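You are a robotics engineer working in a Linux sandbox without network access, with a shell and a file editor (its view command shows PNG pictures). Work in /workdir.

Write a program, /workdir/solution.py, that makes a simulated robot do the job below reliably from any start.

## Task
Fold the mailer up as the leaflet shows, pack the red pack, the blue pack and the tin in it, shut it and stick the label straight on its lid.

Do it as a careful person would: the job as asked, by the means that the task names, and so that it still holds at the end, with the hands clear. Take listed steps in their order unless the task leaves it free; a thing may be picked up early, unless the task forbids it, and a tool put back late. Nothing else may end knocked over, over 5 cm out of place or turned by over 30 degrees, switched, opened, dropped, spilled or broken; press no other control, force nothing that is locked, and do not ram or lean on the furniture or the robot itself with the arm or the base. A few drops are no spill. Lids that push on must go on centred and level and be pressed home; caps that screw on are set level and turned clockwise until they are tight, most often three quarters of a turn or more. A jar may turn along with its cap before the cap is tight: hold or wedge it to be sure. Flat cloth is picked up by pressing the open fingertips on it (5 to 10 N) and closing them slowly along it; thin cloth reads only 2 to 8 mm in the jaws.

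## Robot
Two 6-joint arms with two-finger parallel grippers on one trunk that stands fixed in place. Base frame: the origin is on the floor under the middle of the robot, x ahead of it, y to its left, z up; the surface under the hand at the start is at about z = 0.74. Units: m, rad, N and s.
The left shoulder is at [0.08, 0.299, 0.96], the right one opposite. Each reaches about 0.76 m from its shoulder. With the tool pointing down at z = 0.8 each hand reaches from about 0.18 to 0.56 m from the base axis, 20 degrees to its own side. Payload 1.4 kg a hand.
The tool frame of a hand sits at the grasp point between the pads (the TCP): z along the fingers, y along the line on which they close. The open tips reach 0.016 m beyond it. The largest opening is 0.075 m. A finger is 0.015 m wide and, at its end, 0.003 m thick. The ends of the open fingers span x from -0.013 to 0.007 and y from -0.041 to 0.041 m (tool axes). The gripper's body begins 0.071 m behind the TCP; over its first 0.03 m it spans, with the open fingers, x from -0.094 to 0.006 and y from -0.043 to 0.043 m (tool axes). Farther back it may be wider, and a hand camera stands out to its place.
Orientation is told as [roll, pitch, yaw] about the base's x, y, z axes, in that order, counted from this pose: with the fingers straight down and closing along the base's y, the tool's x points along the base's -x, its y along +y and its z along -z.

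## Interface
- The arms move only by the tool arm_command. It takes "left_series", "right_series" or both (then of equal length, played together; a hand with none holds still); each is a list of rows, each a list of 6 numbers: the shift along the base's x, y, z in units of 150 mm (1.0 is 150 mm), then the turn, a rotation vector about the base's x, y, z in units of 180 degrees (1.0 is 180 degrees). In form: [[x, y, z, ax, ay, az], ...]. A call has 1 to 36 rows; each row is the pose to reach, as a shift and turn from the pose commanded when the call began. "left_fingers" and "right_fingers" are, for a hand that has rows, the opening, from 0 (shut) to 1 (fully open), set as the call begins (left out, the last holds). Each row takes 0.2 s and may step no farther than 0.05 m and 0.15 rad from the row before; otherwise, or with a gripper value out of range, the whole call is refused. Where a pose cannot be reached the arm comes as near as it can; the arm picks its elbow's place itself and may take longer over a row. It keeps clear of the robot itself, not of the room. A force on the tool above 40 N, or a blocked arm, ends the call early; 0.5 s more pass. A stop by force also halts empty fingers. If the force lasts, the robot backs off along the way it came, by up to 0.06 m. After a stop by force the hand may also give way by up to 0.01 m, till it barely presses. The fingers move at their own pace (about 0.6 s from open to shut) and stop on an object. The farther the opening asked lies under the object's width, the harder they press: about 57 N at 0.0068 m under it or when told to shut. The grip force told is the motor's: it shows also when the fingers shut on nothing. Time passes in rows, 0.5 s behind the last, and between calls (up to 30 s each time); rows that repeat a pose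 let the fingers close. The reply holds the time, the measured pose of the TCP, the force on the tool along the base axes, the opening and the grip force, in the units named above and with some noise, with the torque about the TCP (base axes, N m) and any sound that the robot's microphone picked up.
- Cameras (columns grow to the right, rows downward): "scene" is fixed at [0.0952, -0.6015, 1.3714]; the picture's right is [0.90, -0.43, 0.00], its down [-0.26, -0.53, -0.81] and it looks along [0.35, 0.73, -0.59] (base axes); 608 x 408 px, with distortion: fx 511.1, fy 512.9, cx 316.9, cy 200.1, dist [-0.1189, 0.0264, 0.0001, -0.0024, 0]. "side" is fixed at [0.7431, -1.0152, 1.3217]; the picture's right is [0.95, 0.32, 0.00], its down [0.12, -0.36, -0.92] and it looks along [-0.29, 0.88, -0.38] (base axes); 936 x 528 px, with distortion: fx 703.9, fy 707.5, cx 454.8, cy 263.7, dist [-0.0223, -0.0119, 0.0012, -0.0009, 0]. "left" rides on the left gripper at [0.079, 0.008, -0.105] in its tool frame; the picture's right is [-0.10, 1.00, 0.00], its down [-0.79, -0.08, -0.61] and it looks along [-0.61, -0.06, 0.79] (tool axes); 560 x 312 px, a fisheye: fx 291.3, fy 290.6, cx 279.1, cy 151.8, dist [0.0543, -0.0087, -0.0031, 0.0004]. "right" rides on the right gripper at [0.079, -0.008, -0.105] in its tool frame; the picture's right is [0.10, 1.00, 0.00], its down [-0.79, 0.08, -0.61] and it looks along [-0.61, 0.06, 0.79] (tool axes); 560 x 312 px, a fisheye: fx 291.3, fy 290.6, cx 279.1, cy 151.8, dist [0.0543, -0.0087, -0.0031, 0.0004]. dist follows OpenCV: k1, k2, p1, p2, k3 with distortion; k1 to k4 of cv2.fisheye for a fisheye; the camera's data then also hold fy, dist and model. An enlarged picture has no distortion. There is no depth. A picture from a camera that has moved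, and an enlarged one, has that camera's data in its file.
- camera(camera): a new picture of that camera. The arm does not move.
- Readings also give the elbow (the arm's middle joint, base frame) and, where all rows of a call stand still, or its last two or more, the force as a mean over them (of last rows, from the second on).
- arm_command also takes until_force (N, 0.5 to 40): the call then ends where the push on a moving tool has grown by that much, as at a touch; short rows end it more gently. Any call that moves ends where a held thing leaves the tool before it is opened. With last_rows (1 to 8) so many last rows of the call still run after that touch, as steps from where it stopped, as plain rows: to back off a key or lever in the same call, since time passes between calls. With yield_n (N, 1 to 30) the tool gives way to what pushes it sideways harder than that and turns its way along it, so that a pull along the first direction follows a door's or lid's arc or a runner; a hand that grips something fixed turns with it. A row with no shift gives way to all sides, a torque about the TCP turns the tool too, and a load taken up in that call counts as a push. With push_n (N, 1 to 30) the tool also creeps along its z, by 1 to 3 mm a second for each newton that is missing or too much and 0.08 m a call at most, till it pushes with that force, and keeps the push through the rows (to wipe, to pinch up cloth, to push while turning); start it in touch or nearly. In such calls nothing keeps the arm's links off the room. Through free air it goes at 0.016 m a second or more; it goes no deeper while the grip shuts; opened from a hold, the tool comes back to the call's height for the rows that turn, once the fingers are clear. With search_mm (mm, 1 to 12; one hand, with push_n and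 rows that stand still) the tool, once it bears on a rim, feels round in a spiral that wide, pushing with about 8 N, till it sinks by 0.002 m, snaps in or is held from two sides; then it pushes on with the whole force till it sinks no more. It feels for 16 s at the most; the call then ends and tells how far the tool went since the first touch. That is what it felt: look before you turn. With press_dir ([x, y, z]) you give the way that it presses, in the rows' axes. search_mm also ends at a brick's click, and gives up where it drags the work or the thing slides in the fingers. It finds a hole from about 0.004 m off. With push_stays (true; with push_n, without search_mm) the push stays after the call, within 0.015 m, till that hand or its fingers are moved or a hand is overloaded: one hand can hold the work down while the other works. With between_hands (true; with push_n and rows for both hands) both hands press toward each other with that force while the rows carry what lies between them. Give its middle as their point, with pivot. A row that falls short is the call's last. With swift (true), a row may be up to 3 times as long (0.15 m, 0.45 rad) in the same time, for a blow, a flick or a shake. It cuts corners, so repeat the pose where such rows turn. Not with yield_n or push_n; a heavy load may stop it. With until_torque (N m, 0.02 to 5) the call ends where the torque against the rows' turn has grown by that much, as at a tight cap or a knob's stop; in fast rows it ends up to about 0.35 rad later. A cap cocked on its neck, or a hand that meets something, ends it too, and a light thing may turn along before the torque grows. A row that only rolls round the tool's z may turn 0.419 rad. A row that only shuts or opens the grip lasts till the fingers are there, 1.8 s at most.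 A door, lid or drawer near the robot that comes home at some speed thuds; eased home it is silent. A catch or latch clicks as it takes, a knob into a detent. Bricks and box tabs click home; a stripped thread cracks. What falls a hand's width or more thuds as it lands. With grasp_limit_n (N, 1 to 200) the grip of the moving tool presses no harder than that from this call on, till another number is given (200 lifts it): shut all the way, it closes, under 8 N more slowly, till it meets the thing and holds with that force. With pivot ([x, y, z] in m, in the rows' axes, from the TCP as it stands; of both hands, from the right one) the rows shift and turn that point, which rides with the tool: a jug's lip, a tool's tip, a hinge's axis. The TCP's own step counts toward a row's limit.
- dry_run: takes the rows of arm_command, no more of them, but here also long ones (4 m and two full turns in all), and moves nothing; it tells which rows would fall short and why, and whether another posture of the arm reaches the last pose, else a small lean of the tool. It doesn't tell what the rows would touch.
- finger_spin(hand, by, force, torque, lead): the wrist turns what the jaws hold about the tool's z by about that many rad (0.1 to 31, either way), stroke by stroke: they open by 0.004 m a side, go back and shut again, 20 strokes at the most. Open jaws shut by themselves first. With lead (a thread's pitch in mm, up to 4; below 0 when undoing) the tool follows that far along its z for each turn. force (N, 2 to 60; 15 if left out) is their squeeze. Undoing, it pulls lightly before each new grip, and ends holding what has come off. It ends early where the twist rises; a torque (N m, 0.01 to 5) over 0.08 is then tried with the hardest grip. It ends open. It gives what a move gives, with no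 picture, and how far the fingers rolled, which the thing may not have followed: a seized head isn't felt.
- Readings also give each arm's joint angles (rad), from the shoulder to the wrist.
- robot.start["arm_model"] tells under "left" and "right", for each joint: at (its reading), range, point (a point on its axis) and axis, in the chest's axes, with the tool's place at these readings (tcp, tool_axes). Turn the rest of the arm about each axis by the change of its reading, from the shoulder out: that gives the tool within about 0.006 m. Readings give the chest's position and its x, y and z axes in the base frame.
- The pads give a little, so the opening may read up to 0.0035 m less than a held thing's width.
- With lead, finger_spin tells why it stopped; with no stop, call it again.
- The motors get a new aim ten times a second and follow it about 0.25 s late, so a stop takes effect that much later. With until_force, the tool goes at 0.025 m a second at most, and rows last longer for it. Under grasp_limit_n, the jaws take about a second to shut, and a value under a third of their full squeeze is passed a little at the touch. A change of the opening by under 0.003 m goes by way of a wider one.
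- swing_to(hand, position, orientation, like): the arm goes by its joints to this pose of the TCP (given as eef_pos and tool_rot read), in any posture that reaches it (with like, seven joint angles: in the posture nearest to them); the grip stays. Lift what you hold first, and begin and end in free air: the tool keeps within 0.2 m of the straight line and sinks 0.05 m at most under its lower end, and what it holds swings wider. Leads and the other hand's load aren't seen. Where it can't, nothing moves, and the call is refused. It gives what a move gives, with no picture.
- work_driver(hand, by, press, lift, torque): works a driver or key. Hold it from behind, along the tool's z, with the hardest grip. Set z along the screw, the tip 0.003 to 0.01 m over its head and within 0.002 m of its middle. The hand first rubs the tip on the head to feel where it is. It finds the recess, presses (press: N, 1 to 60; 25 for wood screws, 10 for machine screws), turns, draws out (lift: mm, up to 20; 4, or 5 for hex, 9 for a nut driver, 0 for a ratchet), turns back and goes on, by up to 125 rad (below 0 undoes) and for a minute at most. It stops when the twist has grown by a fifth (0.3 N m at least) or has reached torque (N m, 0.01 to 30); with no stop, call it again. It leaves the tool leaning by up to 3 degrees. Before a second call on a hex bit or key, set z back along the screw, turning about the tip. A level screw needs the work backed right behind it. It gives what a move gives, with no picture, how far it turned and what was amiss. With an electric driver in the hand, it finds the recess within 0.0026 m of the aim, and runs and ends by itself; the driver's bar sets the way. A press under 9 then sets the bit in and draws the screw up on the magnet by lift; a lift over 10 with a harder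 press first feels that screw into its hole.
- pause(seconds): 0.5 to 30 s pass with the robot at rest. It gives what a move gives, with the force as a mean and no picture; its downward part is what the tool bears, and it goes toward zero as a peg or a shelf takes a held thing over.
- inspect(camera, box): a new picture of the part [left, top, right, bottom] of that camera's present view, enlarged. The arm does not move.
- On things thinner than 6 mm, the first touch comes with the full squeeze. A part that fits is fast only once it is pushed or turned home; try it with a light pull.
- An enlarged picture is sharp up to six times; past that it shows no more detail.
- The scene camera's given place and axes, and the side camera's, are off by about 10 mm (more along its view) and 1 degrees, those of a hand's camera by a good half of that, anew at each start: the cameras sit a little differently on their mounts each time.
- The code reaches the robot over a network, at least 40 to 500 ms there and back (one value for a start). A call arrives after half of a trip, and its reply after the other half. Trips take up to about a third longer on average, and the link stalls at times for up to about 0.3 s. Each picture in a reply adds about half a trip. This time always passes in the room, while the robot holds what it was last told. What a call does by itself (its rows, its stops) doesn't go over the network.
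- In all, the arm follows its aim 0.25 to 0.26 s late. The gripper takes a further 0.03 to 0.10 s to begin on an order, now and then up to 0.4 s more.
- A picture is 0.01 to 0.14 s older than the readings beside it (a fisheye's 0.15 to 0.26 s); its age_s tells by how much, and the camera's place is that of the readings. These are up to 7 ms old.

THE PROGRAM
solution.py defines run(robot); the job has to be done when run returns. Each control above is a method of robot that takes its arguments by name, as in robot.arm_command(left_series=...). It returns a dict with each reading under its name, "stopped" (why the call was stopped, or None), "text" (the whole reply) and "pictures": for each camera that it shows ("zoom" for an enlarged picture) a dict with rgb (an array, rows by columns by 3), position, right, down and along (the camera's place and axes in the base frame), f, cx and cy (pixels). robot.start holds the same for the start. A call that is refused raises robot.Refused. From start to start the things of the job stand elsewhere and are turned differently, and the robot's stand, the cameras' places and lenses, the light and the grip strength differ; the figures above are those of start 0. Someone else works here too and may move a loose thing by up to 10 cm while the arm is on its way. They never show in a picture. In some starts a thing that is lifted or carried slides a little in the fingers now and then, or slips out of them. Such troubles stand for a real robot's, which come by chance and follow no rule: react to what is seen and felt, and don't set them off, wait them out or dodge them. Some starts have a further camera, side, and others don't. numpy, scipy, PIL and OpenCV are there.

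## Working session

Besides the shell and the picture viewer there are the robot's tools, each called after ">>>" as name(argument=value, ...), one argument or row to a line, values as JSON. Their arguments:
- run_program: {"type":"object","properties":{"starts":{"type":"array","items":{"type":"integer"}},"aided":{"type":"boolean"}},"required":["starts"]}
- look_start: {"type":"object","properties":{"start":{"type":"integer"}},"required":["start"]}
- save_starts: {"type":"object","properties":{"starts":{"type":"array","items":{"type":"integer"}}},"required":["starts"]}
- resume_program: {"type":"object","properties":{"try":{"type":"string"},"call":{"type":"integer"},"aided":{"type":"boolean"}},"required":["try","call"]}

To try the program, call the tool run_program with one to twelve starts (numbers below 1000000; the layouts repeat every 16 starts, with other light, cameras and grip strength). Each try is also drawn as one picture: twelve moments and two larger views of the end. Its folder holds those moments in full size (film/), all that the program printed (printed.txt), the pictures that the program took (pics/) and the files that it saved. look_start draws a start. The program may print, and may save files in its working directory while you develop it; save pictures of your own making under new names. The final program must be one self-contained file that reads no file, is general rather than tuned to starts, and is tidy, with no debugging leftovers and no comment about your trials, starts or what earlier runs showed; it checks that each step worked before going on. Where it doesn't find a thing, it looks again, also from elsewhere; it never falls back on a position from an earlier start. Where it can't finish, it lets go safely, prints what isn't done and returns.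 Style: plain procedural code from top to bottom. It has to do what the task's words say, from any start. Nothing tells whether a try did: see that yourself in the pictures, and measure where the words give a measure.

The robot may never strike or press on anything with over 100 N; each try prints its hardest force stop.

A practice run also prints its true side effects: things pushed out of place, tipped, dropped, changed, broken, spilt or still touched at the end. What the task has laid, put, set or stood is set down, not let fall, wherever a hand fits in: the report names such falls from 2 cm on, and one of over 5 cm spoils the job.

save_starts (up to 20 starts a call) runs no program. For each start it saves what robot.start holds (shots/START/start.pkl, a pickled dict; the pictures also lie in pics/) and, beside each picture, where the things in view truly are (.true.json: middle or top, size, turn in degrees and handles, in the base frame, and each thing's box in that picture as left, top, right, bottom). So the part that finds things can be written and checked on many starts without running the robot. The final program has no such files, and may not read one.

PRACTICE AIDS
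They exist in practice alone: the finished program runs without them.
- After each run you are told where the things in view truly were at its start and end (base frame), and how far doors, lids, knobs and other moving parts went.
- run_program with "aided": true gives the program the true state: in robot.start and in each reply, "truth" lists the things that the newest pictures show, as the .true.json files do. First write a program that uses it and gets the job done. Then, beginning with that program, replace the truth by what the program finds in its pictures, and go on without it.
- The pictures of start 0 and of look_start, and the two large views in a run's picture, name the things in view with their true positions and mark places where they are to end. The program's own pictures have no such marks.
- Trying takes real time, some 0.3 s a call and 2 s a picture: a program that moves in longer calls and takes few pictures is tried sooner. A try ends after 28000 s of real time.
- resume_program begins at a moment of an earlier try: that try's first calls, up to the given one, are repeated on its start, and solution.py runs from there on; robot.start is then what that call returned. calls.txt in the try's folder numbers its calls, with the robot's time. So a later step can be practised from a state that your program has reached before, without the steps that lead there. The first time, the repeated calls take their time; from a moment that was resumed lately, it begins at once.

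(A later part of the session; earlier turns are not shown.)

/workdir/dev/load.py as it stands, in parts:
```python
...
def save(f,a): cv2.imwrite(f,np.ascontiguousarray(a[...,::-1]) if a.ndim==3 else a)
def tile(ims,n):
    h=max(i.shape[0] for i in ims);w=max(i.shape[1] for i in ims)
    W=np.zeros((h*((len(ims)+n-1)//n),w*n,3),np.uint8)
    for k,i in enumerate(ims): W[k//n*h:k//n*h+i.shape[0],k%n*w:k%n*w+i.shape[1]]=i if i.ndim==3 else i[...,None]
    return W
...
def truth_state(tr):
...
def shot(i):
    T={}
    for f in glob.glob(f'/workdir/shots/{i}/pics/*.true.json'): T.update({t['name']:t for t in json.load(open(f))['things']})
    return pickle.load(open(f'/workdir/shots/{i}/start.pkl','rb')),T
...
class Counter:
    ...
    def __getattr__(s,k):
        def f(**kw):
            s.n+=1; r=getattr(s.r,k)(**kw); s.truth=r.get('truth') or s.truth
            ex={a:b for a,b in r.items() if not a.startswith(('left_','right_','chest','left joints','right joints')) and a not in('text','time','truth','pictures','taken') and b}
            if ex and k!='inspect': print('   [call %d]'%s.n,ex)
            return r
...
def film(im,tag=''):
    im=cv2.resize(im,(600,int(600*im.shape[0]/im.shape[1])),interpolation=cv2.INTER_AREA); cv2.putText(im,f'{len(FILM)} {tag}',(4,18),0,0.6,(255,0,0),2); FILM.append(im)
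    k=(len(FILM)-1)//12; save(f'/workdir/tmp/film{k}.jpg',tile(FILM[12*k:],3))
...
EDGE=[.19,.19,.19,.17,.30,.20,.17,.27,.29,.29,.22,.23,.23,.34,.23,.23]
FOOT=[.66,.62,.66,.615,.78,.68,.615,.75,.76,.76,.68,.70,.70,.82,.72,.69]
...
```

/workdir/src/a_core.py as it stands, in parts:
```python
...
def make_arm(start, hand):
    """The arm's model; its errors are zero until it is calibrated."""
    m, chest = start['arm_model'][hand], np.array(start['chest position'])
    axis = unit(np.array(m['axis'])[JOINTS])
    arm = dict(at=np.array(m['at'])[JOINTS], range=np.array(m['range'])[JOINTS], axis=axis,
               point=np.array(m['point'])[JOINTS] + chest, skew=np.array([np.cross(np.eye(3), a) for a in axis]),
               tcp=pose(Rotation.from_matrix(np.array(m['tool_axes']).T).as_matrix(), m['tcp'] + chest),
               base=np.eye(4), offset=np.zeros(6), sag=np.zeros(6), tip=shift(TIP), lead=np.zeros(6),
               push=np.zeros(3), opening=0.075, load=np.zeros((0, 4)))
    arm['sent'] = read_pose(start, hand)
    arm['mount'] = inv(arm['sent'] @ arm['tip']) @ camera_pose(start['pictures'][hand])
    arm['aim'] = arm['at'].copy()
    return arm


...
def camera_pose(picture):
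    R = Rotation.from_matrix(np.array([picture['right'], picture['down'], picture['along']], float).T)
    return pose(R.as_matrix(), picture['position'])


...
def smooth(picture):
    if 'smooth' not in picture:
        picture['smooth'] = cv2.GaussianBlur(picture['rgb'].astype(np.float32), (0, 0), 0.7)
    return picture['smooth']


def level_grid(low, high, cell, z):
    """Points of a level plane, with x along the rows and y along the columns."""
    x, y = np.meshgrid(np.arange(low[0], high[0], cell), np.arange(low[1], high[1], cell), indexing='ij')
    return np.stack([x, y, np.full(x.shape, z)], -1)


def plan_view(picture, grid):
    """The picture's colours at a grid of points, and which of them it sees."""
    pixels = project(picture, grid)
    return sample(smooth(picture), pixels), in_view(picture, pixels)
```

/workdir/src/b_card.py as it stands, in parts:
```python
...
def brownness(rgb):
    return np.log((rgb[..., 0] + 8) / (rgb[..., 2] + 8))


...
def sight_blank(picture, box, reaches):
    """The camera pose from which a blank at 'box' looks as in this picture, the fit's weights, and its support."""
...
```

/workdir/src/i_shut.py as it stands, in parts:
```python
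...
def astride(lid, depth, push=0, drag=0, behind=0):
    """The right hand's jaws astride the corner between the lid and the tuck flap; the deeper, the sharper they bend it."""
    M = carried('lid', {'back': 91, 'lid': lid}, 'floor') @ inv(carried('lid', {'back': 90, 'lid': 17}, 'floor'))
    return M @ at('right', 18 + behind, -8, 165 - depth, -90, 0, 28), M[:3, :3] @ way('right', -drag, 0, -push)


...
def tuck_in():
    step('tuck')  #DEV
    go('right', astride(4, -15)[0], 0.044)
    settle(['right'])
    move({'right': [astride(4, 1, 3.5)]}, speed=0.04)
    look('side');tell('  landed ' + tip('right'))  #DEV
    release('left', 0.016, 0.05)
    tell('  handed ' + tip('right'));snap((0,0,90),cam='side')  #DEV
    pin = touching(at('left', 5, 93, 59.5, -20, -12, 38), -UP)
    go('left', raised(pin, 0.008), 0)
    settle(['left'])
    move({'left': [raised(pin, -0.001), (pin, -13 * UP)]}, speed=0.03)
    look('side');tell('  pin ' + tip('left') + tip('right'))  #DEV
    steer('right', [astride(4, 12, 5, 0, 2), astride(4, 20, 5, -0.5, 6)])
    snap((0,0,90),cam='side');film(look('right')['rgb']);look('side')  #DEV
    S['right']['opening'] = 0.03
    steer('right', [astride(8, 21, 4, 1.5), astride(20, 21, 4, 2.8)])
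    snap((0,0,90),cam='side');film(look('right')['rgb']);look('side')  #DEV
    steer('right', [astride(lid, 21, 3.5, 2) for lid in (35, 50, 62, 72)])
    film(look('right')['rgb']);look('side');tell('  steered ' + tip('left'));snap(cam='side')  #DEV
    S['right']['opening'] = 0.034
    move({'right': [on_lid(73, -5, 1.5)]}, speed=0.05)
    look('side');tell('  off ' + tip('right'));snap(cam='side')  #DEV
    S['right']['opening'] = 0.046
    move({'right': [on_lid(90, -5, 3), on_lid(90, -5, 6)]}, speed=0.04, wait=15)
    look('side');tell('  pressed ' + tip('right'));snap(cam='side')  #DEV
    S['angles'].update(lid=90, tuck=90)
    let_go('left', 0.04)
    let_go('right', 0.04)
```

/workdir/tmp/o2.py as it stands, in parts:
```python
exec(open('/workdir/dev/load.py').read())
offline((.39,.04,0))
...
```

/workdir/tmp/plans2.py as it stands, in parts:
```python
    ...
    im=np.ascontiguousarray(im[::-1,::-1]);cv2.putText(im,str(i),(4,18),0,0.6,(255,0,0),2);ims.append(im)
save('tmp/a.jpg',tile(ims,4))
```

>>> resume_program(
  try="057_start12",
  call=275,
  aided=true,
)

```text
start 12: the program ran to its end; ended at 751 s after 82 calls; force stops 0; side effects: none; picture: runs/068_start12/film.png
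truly, at the start (base frame, m): mailer middle [0.352, 0.043, 0.741], turned -74.0 degrees; red pack middle [0.355, 0.411, 0.751], turned -101.0 degrees; mailer inside top [0.356, 0.044, 0.743], turned -74.0 degrees; blue pack middle [0.44, 0.308, 0.751], turned 23.0 degrees; tin middle [0.558, 0.309, 0.75], turned 139.0 degrees; label middle [0.511, -0.24, 0.815], turned -55.0 degrees; mailer right front ear middle [0.304, -0.093, 0.741], turned to -0.0 degrees (shut 90.0, open 0.0); mailer front wall middle [0.27, 0.02, 0.741], turned to 0.0 degrees (shut 90.0, open 0.0); mailer right outer wall middle [0.387, -0.077, 0.741], turned to -0.0 degrees (shut 90.0, open 0.0); mailer right wall top middle [0.396, -0.108, 0.741], turned to 0.0 degrees (shut 90.0, open 0.0); mailer right inner wall middle [0.404, -0.139, 0.741], turned to 0.0 degrees (shut 90.0, open 0.0); mailer left inner wall middle [0.3, 0.225, 0.741], turned to 0.0 degrees (shut 90.0, open 0.0); mailer left wall top middle [0.309, 0.194, 0.741], turned to 0.0 degrees (shut 90.0, open 0.0); mailer left front ear middle [0.239, 0.133, 0.741], turned to -0.0 degrees (shut 90.0, open 0.0); mailer left outer wall middle [0.318, 0.163, 0.741], turned to -0.0 degrees (shut 90.0, open 0.0); mailer right back ear middle [0.465, -0.046, 0.741], turned to 0.0 degrees (shut 90.0, open 0.0)
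truly, at the end (base frame, m): mailer middle [0.406, -0.017, 0.741], turned -98.0 degrees; red pack middle [0.4, -0.059, 0.754], turned 169.0 degrees; mailer inside top [0.41, -0.017, 0.743], turned -98.0 degrees; blue pack middle [0.425, 0.037, 0.754], turned -5.0 degrees; tin middle [0.426, -0.011, 0.753], turned 125.0 degrees; label middle [0.511, -0.24, 0.815], turned -55.0 degrees; mailer right wall top middle [0.393, -0.109, 0.8], turned to 80.5 degrees (shut 90.0, open 0.0); mailer left wall top middle [0.42, 0.075, 0.8], turned to 81.4 degrees (shut 90.0, open 0.0); mailer right outer wall middle [0.393, -0.112, 0.771], turned to 89.6 degrees (shut 90.0, open 0.0); mailer right front ear middle [0.361, -0.104, 0.77], turned to 89.5 degrees (shut 90.0, open 0.0); mailer right lid wing middle [0.394, -0.099, 0.776], turned to 94.1 degrees (shut 90.0, open 0.0); mailer right inner wall middle [0.394, -0.105, 0.772], turned to 98.7 degrees (shut 90.0, open 0.0); mailer right back ear middle [0.424, -0.113, 0.769], turned to 89.5 degrees (shut 90.0, open 0.0); mailer left lid wing middle [0.418, 0.065, 0.776], turned to 94.4 degrees (shut 90.0, open 0.0); mailer left outer wall middle [0.42, 0.078, 0.771], turned to 89.6 degrees (shut 90.0, open 0.0); mailer left inner wall middle [0.419, 0.071, 0.772], turned to 97.8 degrees (shut 90.0, open 0.0)
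truly, parts that move: mailer right front ear turns from 90 (shut) to 0 (open) degrees: -0 at the start, -0 to 89.5 on the way, 89.5 at the end; mailer front wall turns from 90 (shut) to 0 (open) degrees: 0 at the start, 0 to 90.6 on the way, 89 at the end; mailer right outer wall turns from 90 (shut) to 0 (open) degrees: -0 at the start, -0 to 89.6 on the way, 89.6 at the end; mailer right wall top turns from 90 (shut) to 0 (open) degrees: 0 at the start, 0 to 80.5 on the way, 80.5 at the end; mailer right inner wall turns from 90 (shut) to 0 (open) degrees: 0 at the start, 0 to 98.8 on the way, 98.7 at the end; mailer left inner wall turns from 90 (shut) to 0 (open) degrees: 0 at the start, 0 to 98 on the way, 97.8 at the end; mailer left wall top turns from 90 (shut) to 0 (open) degrees: 0 at the start, 0 to 81.4 on the way, 81.4 at the end; mailer left front ear turns from 90 (shut) to 0 (open) degrees: -0 at the start, -0 to 89.5 on the way, 89.5 at the end
                                                                                                                                                                                                                                                                                                                                                                                                                                                                                                                                                                                                                                                                                                                                                                                                                                                                                                                                                                                                                                    .
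                                                                                                                                                                                                                                                                                                                                                                                                                                                                                                                                                                                                                                                                                                                                                                                                                                                                                                                                                                                                                                                                                                                                                                                                                                                                                                                                                                                                                                                                                                                                                            .
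```

```bash
cd /workdir && ./log 22
```

```text
observe box d(-1 3 0.3) {front:88 wing L:94  back:89}
 crease l at [20.9 48.6 172.3] aim [23 48 171] F [-1 3 4] box d(-2 2 0.9) {lid:7 tuck:74 back:89}
observe box d(-2 2 0.9) {front:89 lid:7 tuck:75 wing L:94  wing R:94 back:89}
MARK creased call 314 t=684.5 real=146
 landed r at [38.3 7.7 172.4] aim [40 8 170] F [5 1 6] box d(-1 3 0.6) {back:89 lid:7 tuck:75 wing L:94 wing R:94}
 handed r at [36 7.4 171.2] aim [40 8 170] F [2 0 6] box d(-1 3 0.6) {back:89 lid:8 tuck:75 wing L:94 wing R:94}
 pin l at [4 93.8 61.2] aim [5 93 63] F [-1 1 13]r at [34.8 7.2 170.9] aim [40 8 170] F [2 -1 5] box d(-1 3 0.6) {back:89 lid:9 tuck:74  wing L:94 wing R:94 front:89}
 steer r at [24.8 6.9 155.7] aim [39 8 158] F [2 3 6] box d(-1 3 0.6) {back:90 lid:15 tuck:91}
 steer r at [34.7 4.5 141.2] aim [42 8 150] F [2 2 4] box d(-1 3 0.6) {back:90 lid:5 tuck:120}
 steer r at [28.2 7.1 137.8] aim [29 8 148] F [4 1 3] box d(-1 3 0.6) {back:91 lid:9 tuck:135}
 steer r at [12.6 5.7 133.7] aim [11 8 141] F [4 0 2] box d(-4 2 -1.4) {back:91 lid:18 tuck:134}
 steer r at [-6 6 120.1] aim [-9 8 127] F [3 1 2] box d(-5 2 -1.4) {lid:33 tuck:134 back:91}
 steer r at [-18.7 5.9 107.2] aim [-25 8 108] F [2 1 1] box d(-5 2 -1.4) {lid:46 tuck:133 back:91}
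 steer r at [-27.3 6.5 93.5] aim [-33 8 90] F [3 0 2] box d(-5 2 -1.4) {lid:56 tuck:132 back:92}
 steer r at [-35 7.2 74.4] aim [-38 8 74] F [2 1 4] box d(-5 2 -1.4) {lid:71 tuck:128 back:91}
 steered l at [4.1 93.3 60.8] aim [5 93 63] F [-0 1 13] box d(-5 2 -1.4) {front:89 lid:72 tuck:127 wing L:94 wing R:94 back:91}
 off r at [-46.1 6.2 81.3] aim [-45 9 85] F [-2 -2 1] box d(-5 2 -1.4) {front:89 lid:74 tuck:101 wing L:94 wing R:94 back:91}
 pressed r at [-50.5 9 56.6] aim [-55 9 59] F [0 -0 8] box d(-5 2 -1.4) {front:89 lid:91 tuck:88 wing L:94 wing R:94 back:-269}
observe box d(-5 2 -1.5) {wing L:94  wing R:94 back:-178 front:89}
observe box d(-2 3 0.6) {wing L:94  wing R:94 back:-178 front:89}
MARK shut call 357 t=750.4 real=244
 tight:tuck r/pedestal=1
04:25
```

View /workdir/tmp/film0.jpg

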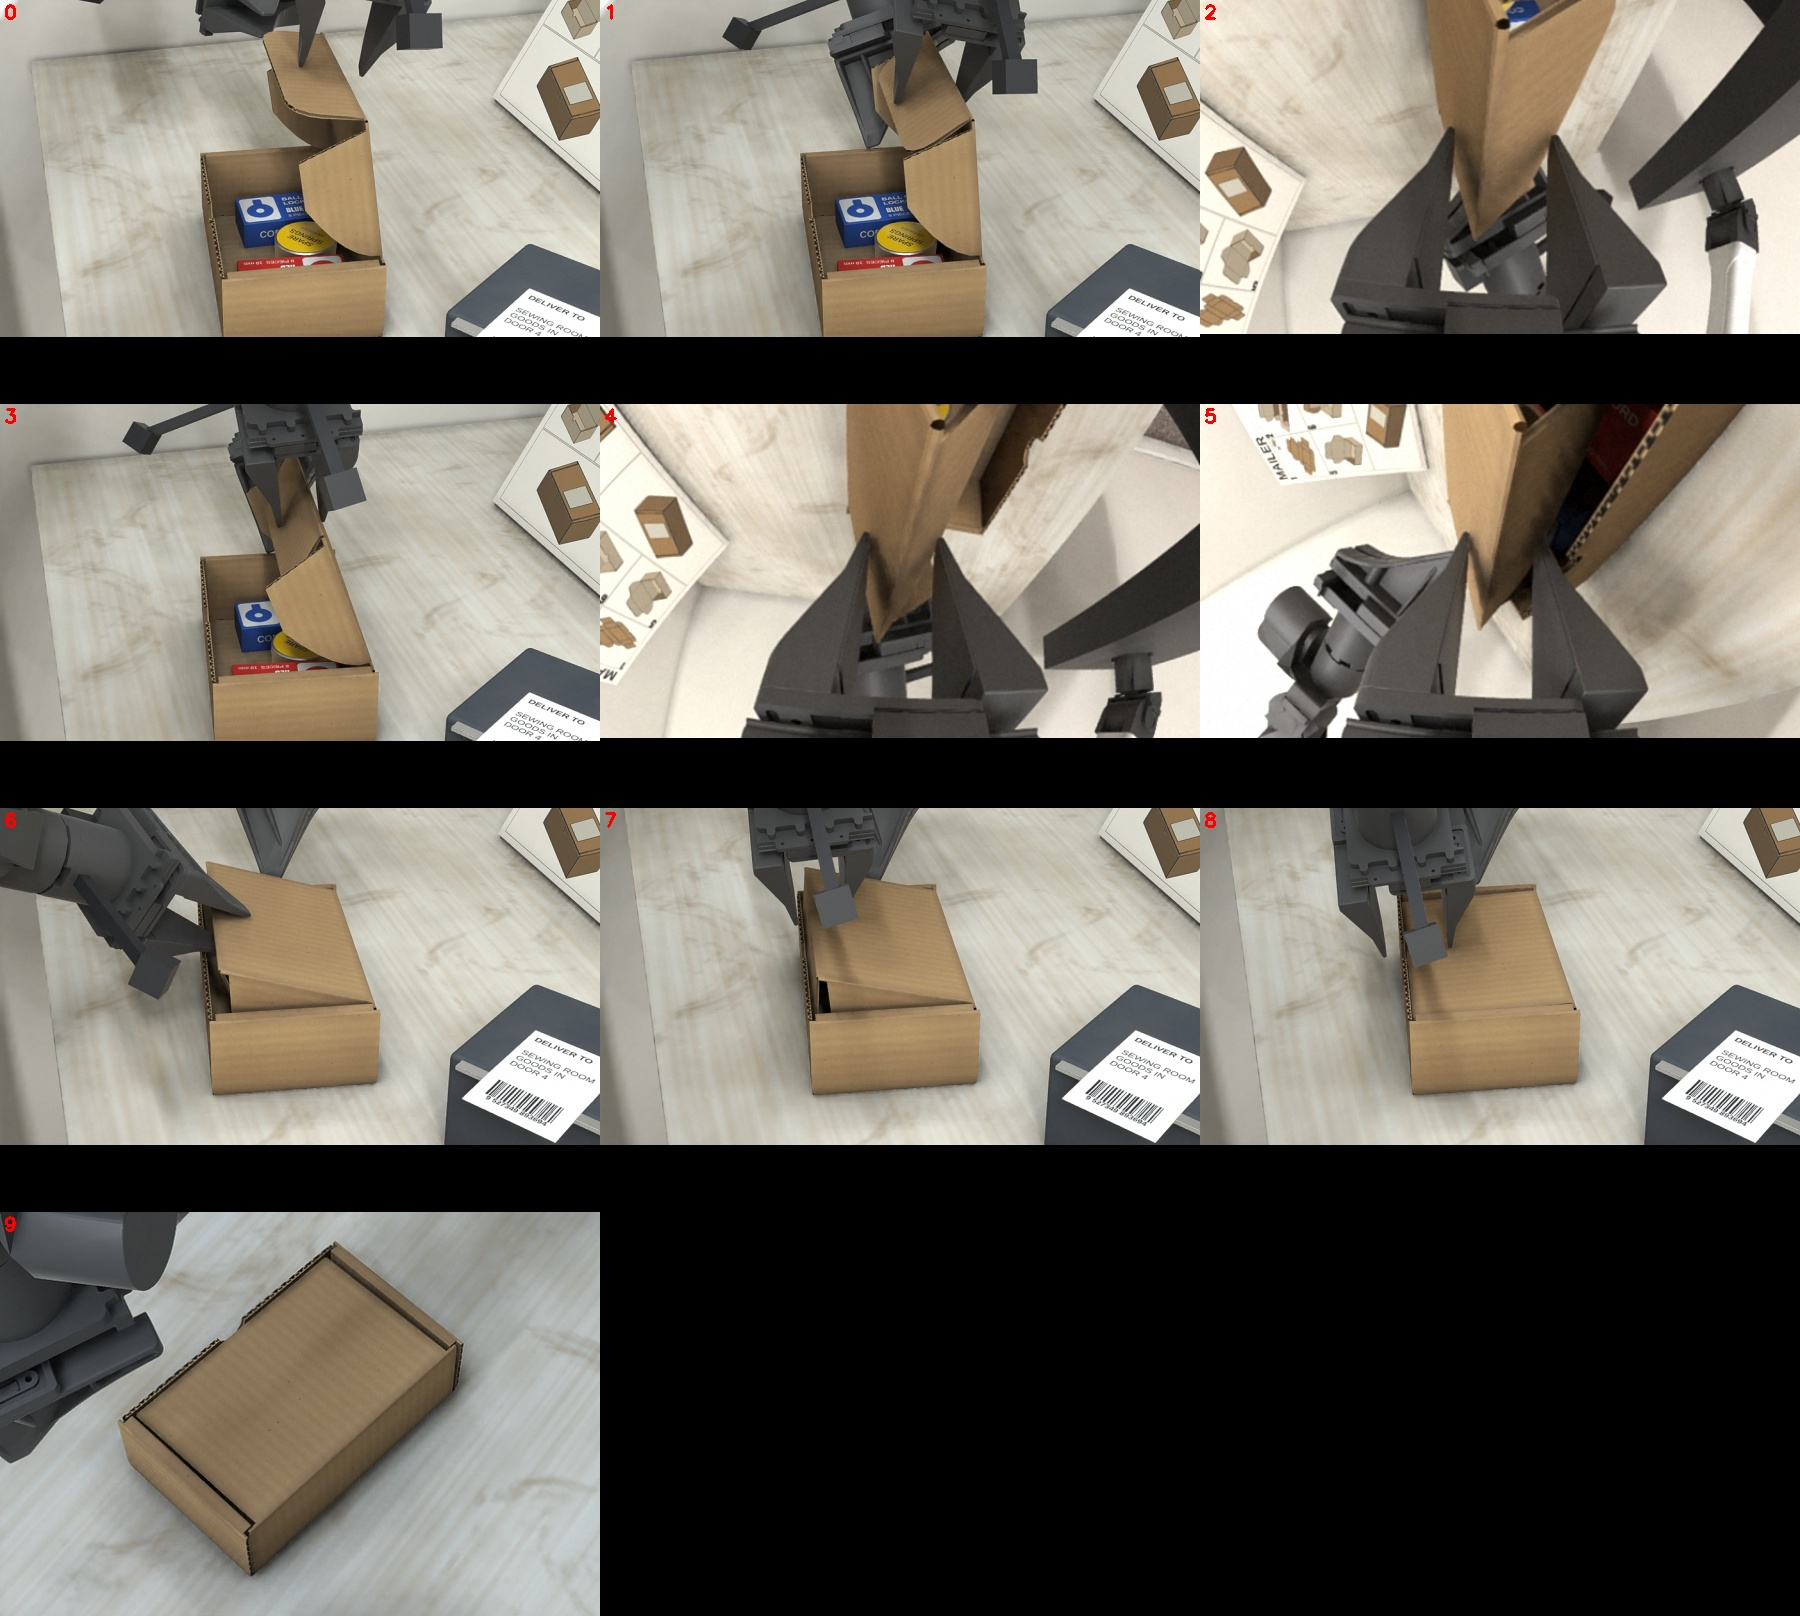

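```bash
cd /workdir && cp -r src bak/src_0430 && python3 - <<'E'
s=open('src/i_shut.py').read()
s=s.replace("astride(4, 1, 3.5)]","astride(4, 1, 3.5, -1)]").replace("[astride(4, 12, 5, 0, 2), astride(4, 20, 5, -0.5, 6)]","[astride(4, 11, 4.8, -1.2, 2), astride(4, 19, 3.8, -1, 5)]")
s=s.replace("[astride(8, 21, 4, 1.5), astride(20, 21, 4, 2.8)]","[astride(8, 22, 3, 1.5), astride(20, 22, 3, 3)]").replace("astride(lid, 21, 3.5, 2)","astride(lid, 22, 2.8, 2.5)")
s=''.join(l for l in s.splitlines(True) if 'film(' not in l)
open('src/i_shut.py','w').write(s)
exec(open('/workdir/dev/load.py').read())
save('tmp/a.jpg',tile([cv2.resize(shot(i)[0]['pictures']['left']['rgb'],(480,267)) for i in range(16)]+[cv2.resize(shot(i)[0]['pictures']['scene']['rgb'],(480,300)) for i in range(16)],4))
for i in range(16):
    p=shot(i)[0]['pictures'];print(i,np.round(p['scene']['position'],2),p['scene']['rgb'].shape,round(p['scene']['f']),p['left']['rgb'].shape,round(p['left']['f']),p['left'].get('model'))
E
```

```text
0 [ 0.1  -0.6   1.37] (408, 608, 3) 511 (312, 560, 3) 291 fisheye
1 [ 0.34 -0.74  1.37] (408, 608, 3) 440 (312, 560, 3) 291 fisheye
2 [ 0.17 -0.71  1.41] (408, 608, 3) 488 (312, 560, 3) 291 fisheye
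3 [ 0.65 -0.4   1.65] (408, 608, 3) 447 (312, 560, 3) 291 fisheye
4 [ 0.43 -0.73  1.35] (408, 608, 3) 474 (312, 560, 3) 291 fisheye
5 [ 0.05 -0.65  1.45] (408, 608, 3) 511 (312, 560, 3) 291 fisheye
6 [ 0.71 -0.45  1.58] (408, 608, 3) 414 (312, 560, 3) 291 fisheye
7 [ 0.76 -0.56  1.48] (408, 608, 3) 451 (312, 560, 3) 291 fisheye
8 [ 0.23 -0.5   1.58] (408, 608, 3) 442 (312, 560, 3) 291 fisheye
9 [ 0.27 -0.61  1.53] (408, 608, 3) 468 (312, 560, 3) 291 fisheye
10 [ 0.69 -0.39  1.58] (408, 608, 3) 351 (312, 560, 3) 291 fisheye
11 [ 0.32 -0.57  1.49] (408, 608, 3) 436 (312, 560, 3) 291 fisheye
12 [ 0.71 -0.38  1.61] (408, 608, 3) 443 (312, 560, 3) 291 fisheye
13 [ 0.52 -0.63  1.49] (408, 608, 3) 425 (312, 560, 3) 291 fisheye
14 [ 0.7  -0.6   1.47] (408, 608, 3) 461 (312, 560, 3) 291 fisheye
15 [ 0.15 -0.76  1.47] (408, 608, 3) 478 (312, 560, 3) 291 fisheye
```

View /workdir/tmp/a.jpg

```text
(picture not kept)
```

```bash
cd /workdir && cat > tmp/v1.py <<'E'
exec(open('/workdir/dev/load.py').read())
ims=[]
for i in range(16):
    st,T=shot(i);box=truth_state(T.values())[0];o=[]
    for c in('left','right','scene'):
        p=st['pictures'][c];p['pose']=camera_pose(p);p['pose'],_,n=sight_blank(p,box,(36,18,8,4,2))
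        g=level_grid((EDGE[i]+.03,-.3),(FOOT[i]-.03,.42),.003,TABLE);rgb,seen=plan_view(p,g);m=np.zeros(seen.shape,np.uint8)
        for P in PANELS.values(): cv2.fillPoly(m,[np.int32((app(box,np.c_[np.array(P[3])/1000,np.zeros(len(P[3]))])[:,1::-1]-g[0,0,1::-1])/.003)],1)
        seen&=rgb[...,0]>95;b=brownness(rgb);I=seen&(cv2.erode(m,np.ones((5,5)))>0);O=seen&(cv2.dilate(m,np.ones((5,5)))==0)
        h=(rgb[...,1]-rgb[...,2])/np.maximum(rgb[...,0]-rgb[...,2],1)
        o.append('%s n%3d card %s hue %.2f table %s'%(c[0],n,np.percentile(b[I],[10,50,95]),np.median(h[I]),np.percentile(b[O],[10,50,90])))
        if i in(2,8,10,14): ims.append(np.uint8(np.clip(brownness(smooth(p))*200,0,255)))
    print(i,*o)
save('tmp/a.jpg',tile(ims,3))
for i in (0,2,8,9,10,14):
    st,T=shot(i);p=st['pictures']['left'];hsv=cv2.cvtColor(np.uint8(smooth(p)),cv2.COLOR_RGB2HSV);J={t['name']:t for t in json.load(open(glob.glob(f'shots/{i}/pics/*left.true.json')[0]))['things']};o=[]
    for n in WARES+('mailer',):
        if n in J:
            l,t,r,b=np.maximum(J[n]['box'],0);w=hsv[t:b,l:r].reshape(-1,3)
            if len(w): w=w[w[:,1]>np.percentile(w[:,1],75)];o.append((n,np.median((w[:,0].astype(int)+30)%180-30),np.median(w[:,1])))
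    print(i,*['%s %d %d;'%x for x in o])
E
python3 tmp/v1.py
```

```text
0 l n204 card [0.46 0.48 0.5 ] hue 0.61 table [0.12 0.14 0.2 ] r n237 card [0.44 0.46 0.48] hue 0.61 table [0.09 0.12 0.17] s n342 card [0.49 0.51 0.53] hue 0.57 table [0.09 0.16 0.21]
1 l n200 card [0.54 0.56 0.58] hue 0.58 table [0.18 0.23 0.28] r n207 card [0.5  0.52 0.55] hue 0.59 table [0.15 0.19 0.25] s n296 card [0.59 0.62 0.64] hue 0.53 table [0.23 0.28 0.34]
2 l n216 card [0.51 0.55 0.58] hue 0.58 table [0.11 0.18 0.26] r n244 card [0.41 0.57 0.61] hue 0.55 table [0.06 0.17 0.29] s n331 card [0.6  0.65 0.68] hue 0.51 table [0.2  0.27 0.38]
3 l n218 card [0.43 0.45 0.47] hue 0.58 table [0.09 0.11 0.15] r n240 card [0.42 0.44 0.46] hue 0.59 table [0.08 0.11 0.15] s n347 card [0.42 0.44 0.46] hue 0.60 table [0.08 0.11 0.14]
4 l n194 card [0.4  0.42 0.46] hue 0.61 table [0.07 0.09 0.12] r n250 card [0.39 0.41 0.45] hue 0.60 table [0.05 0.07 0.1 ] s n361 card [0.43 0.45 0.49] hue 0.58 table [0.09 0.12 0.15]
5 l n230 card [0.4  0.42 0.44] hue 0.59 table [0.07 0.09 0.12] r n247 card [0.36 0.38 0.4 ] hue 0.64 table [0.02 0.05 0.08] s n341 card [0.46 0.48 0.5 ] hue 0.58 table [0.05 0.13 0.17]
6 l n210 card [0.46 0.48 0.5 ] hue 0.58 table [0.12 0.14 0.17] r n230 card [0.43 0.46 0.48] hue 0.58 table [0.09 0.12 0.14] s n323 card [0.42 0.44 0.46] hue 0.60 table [0.08 0.1  0.12]
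7 l n297 card [0.43 0.45 0.48] hue 0.54 table [0.1  0.12 0.15] r n282 card [0.44 0.47 0.5 ] hue 0.58 table [0.11 0.13 0.16] s n338 card [0.4  0.42 0.44] hue 0.59 table [0.06 0.09 0.12]
8 l n291 card [0.46 0.48 0.51] hue 0.61 table [0.13 0.15 0.2 ] r n261 card [0.43 0.45 0.47] hue 0.64 table [0.09 0.11 0.17] s n312 card [0.5  0.52 0.54] hue 0.58 table [0.14 0.18 0.21]
9 l n206 card [0.38 0.41 0.43] hue 0.64 table [0.05 0.08 0.13] r n234 card [0.41 0.43 0.46] hue 0.62 table [0.08 0.11 0.16] s n280 card [0.41 0.43 0.46] hue 0.64 table [0.08 0.1  0.13]
10 l n281 card [0.56 0.58 0.61] hue 0.51 table [0.2  0.24 0.3 ] r n273 card [0.56 0.58 0.61] hue 0.52 table [0.2  0.24 0.28] s n372 card [0.65 0.67 0.7 ] hue 0.48 table [0.28 0.33 0.38]
11 l n279 card [0.42 0.44 0.47] hue 0.59 table [0.08 0.11 0.15] r n272 card [0.41 0.44 0.46] hue 0.57 table [0.03 0.11 0.16] s n358 card [0.45 0.47 0.49] hue 0.53 table [0.1  0.13 0.17]
12 l n267 card [0.39 0.41 0.44] hue 0.62 table [0.06 0.09 0.12] r n284 card [0.42 0.45 0.48] hue 0.57 table [0.03 0.12 0.16] s n360 card [0.3  0.32 0.34] hue 0.63 table [-0.04 -0.01  0.02]
13 l n268 card [0.4  0.43 0.46] hue 0.62 table [0.09 0.11 0.16] r n263 card [0.38 0.4  0.44] hue 0.64 table [0.06 0.09 0.16] s n337 card [0.4  0.42 0.45] hue 0.65 table [0.07 0.1  0.14]
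14 l n297 card [0.61 0.63 0.66] hue 0.54 table [0.27 0.3  0.34] r n308 card [0.61 0.63 0.65] hue 0.54 table [0.25 0.29 0.33] s n360 card [0.53 0.55 0.57] hue 0.56 table [0.18 0.22 0.26]
15 l n322 card [0.43 0.45 0.48] hue 0.59 table [0.08 0.12 0.16] r n313 card [0.41 0.43 0.46] hue 0.61 table [0.08 0.1  0.15] s n341 card [0.5  0.52 0.54] hue 0.55 table [0.16 0.18 0.21]
0 tin 24 197; red pack 2 191; blue pack 110 175; mailer 18 106;
2 tin 23 198; red pack 3 164; blue pack 110 164; mailer 17 118;Traceback (most recent call last):
  File "/workdir/tmp/v1.py", line 19, in <module>
    l,t,r,b=np.maximum(J[n]['box'],0);w=hsv[t:b,l:r].reshape(-1,3)
                       ~~~~^^^^^^^
KeyError: 'box'
```

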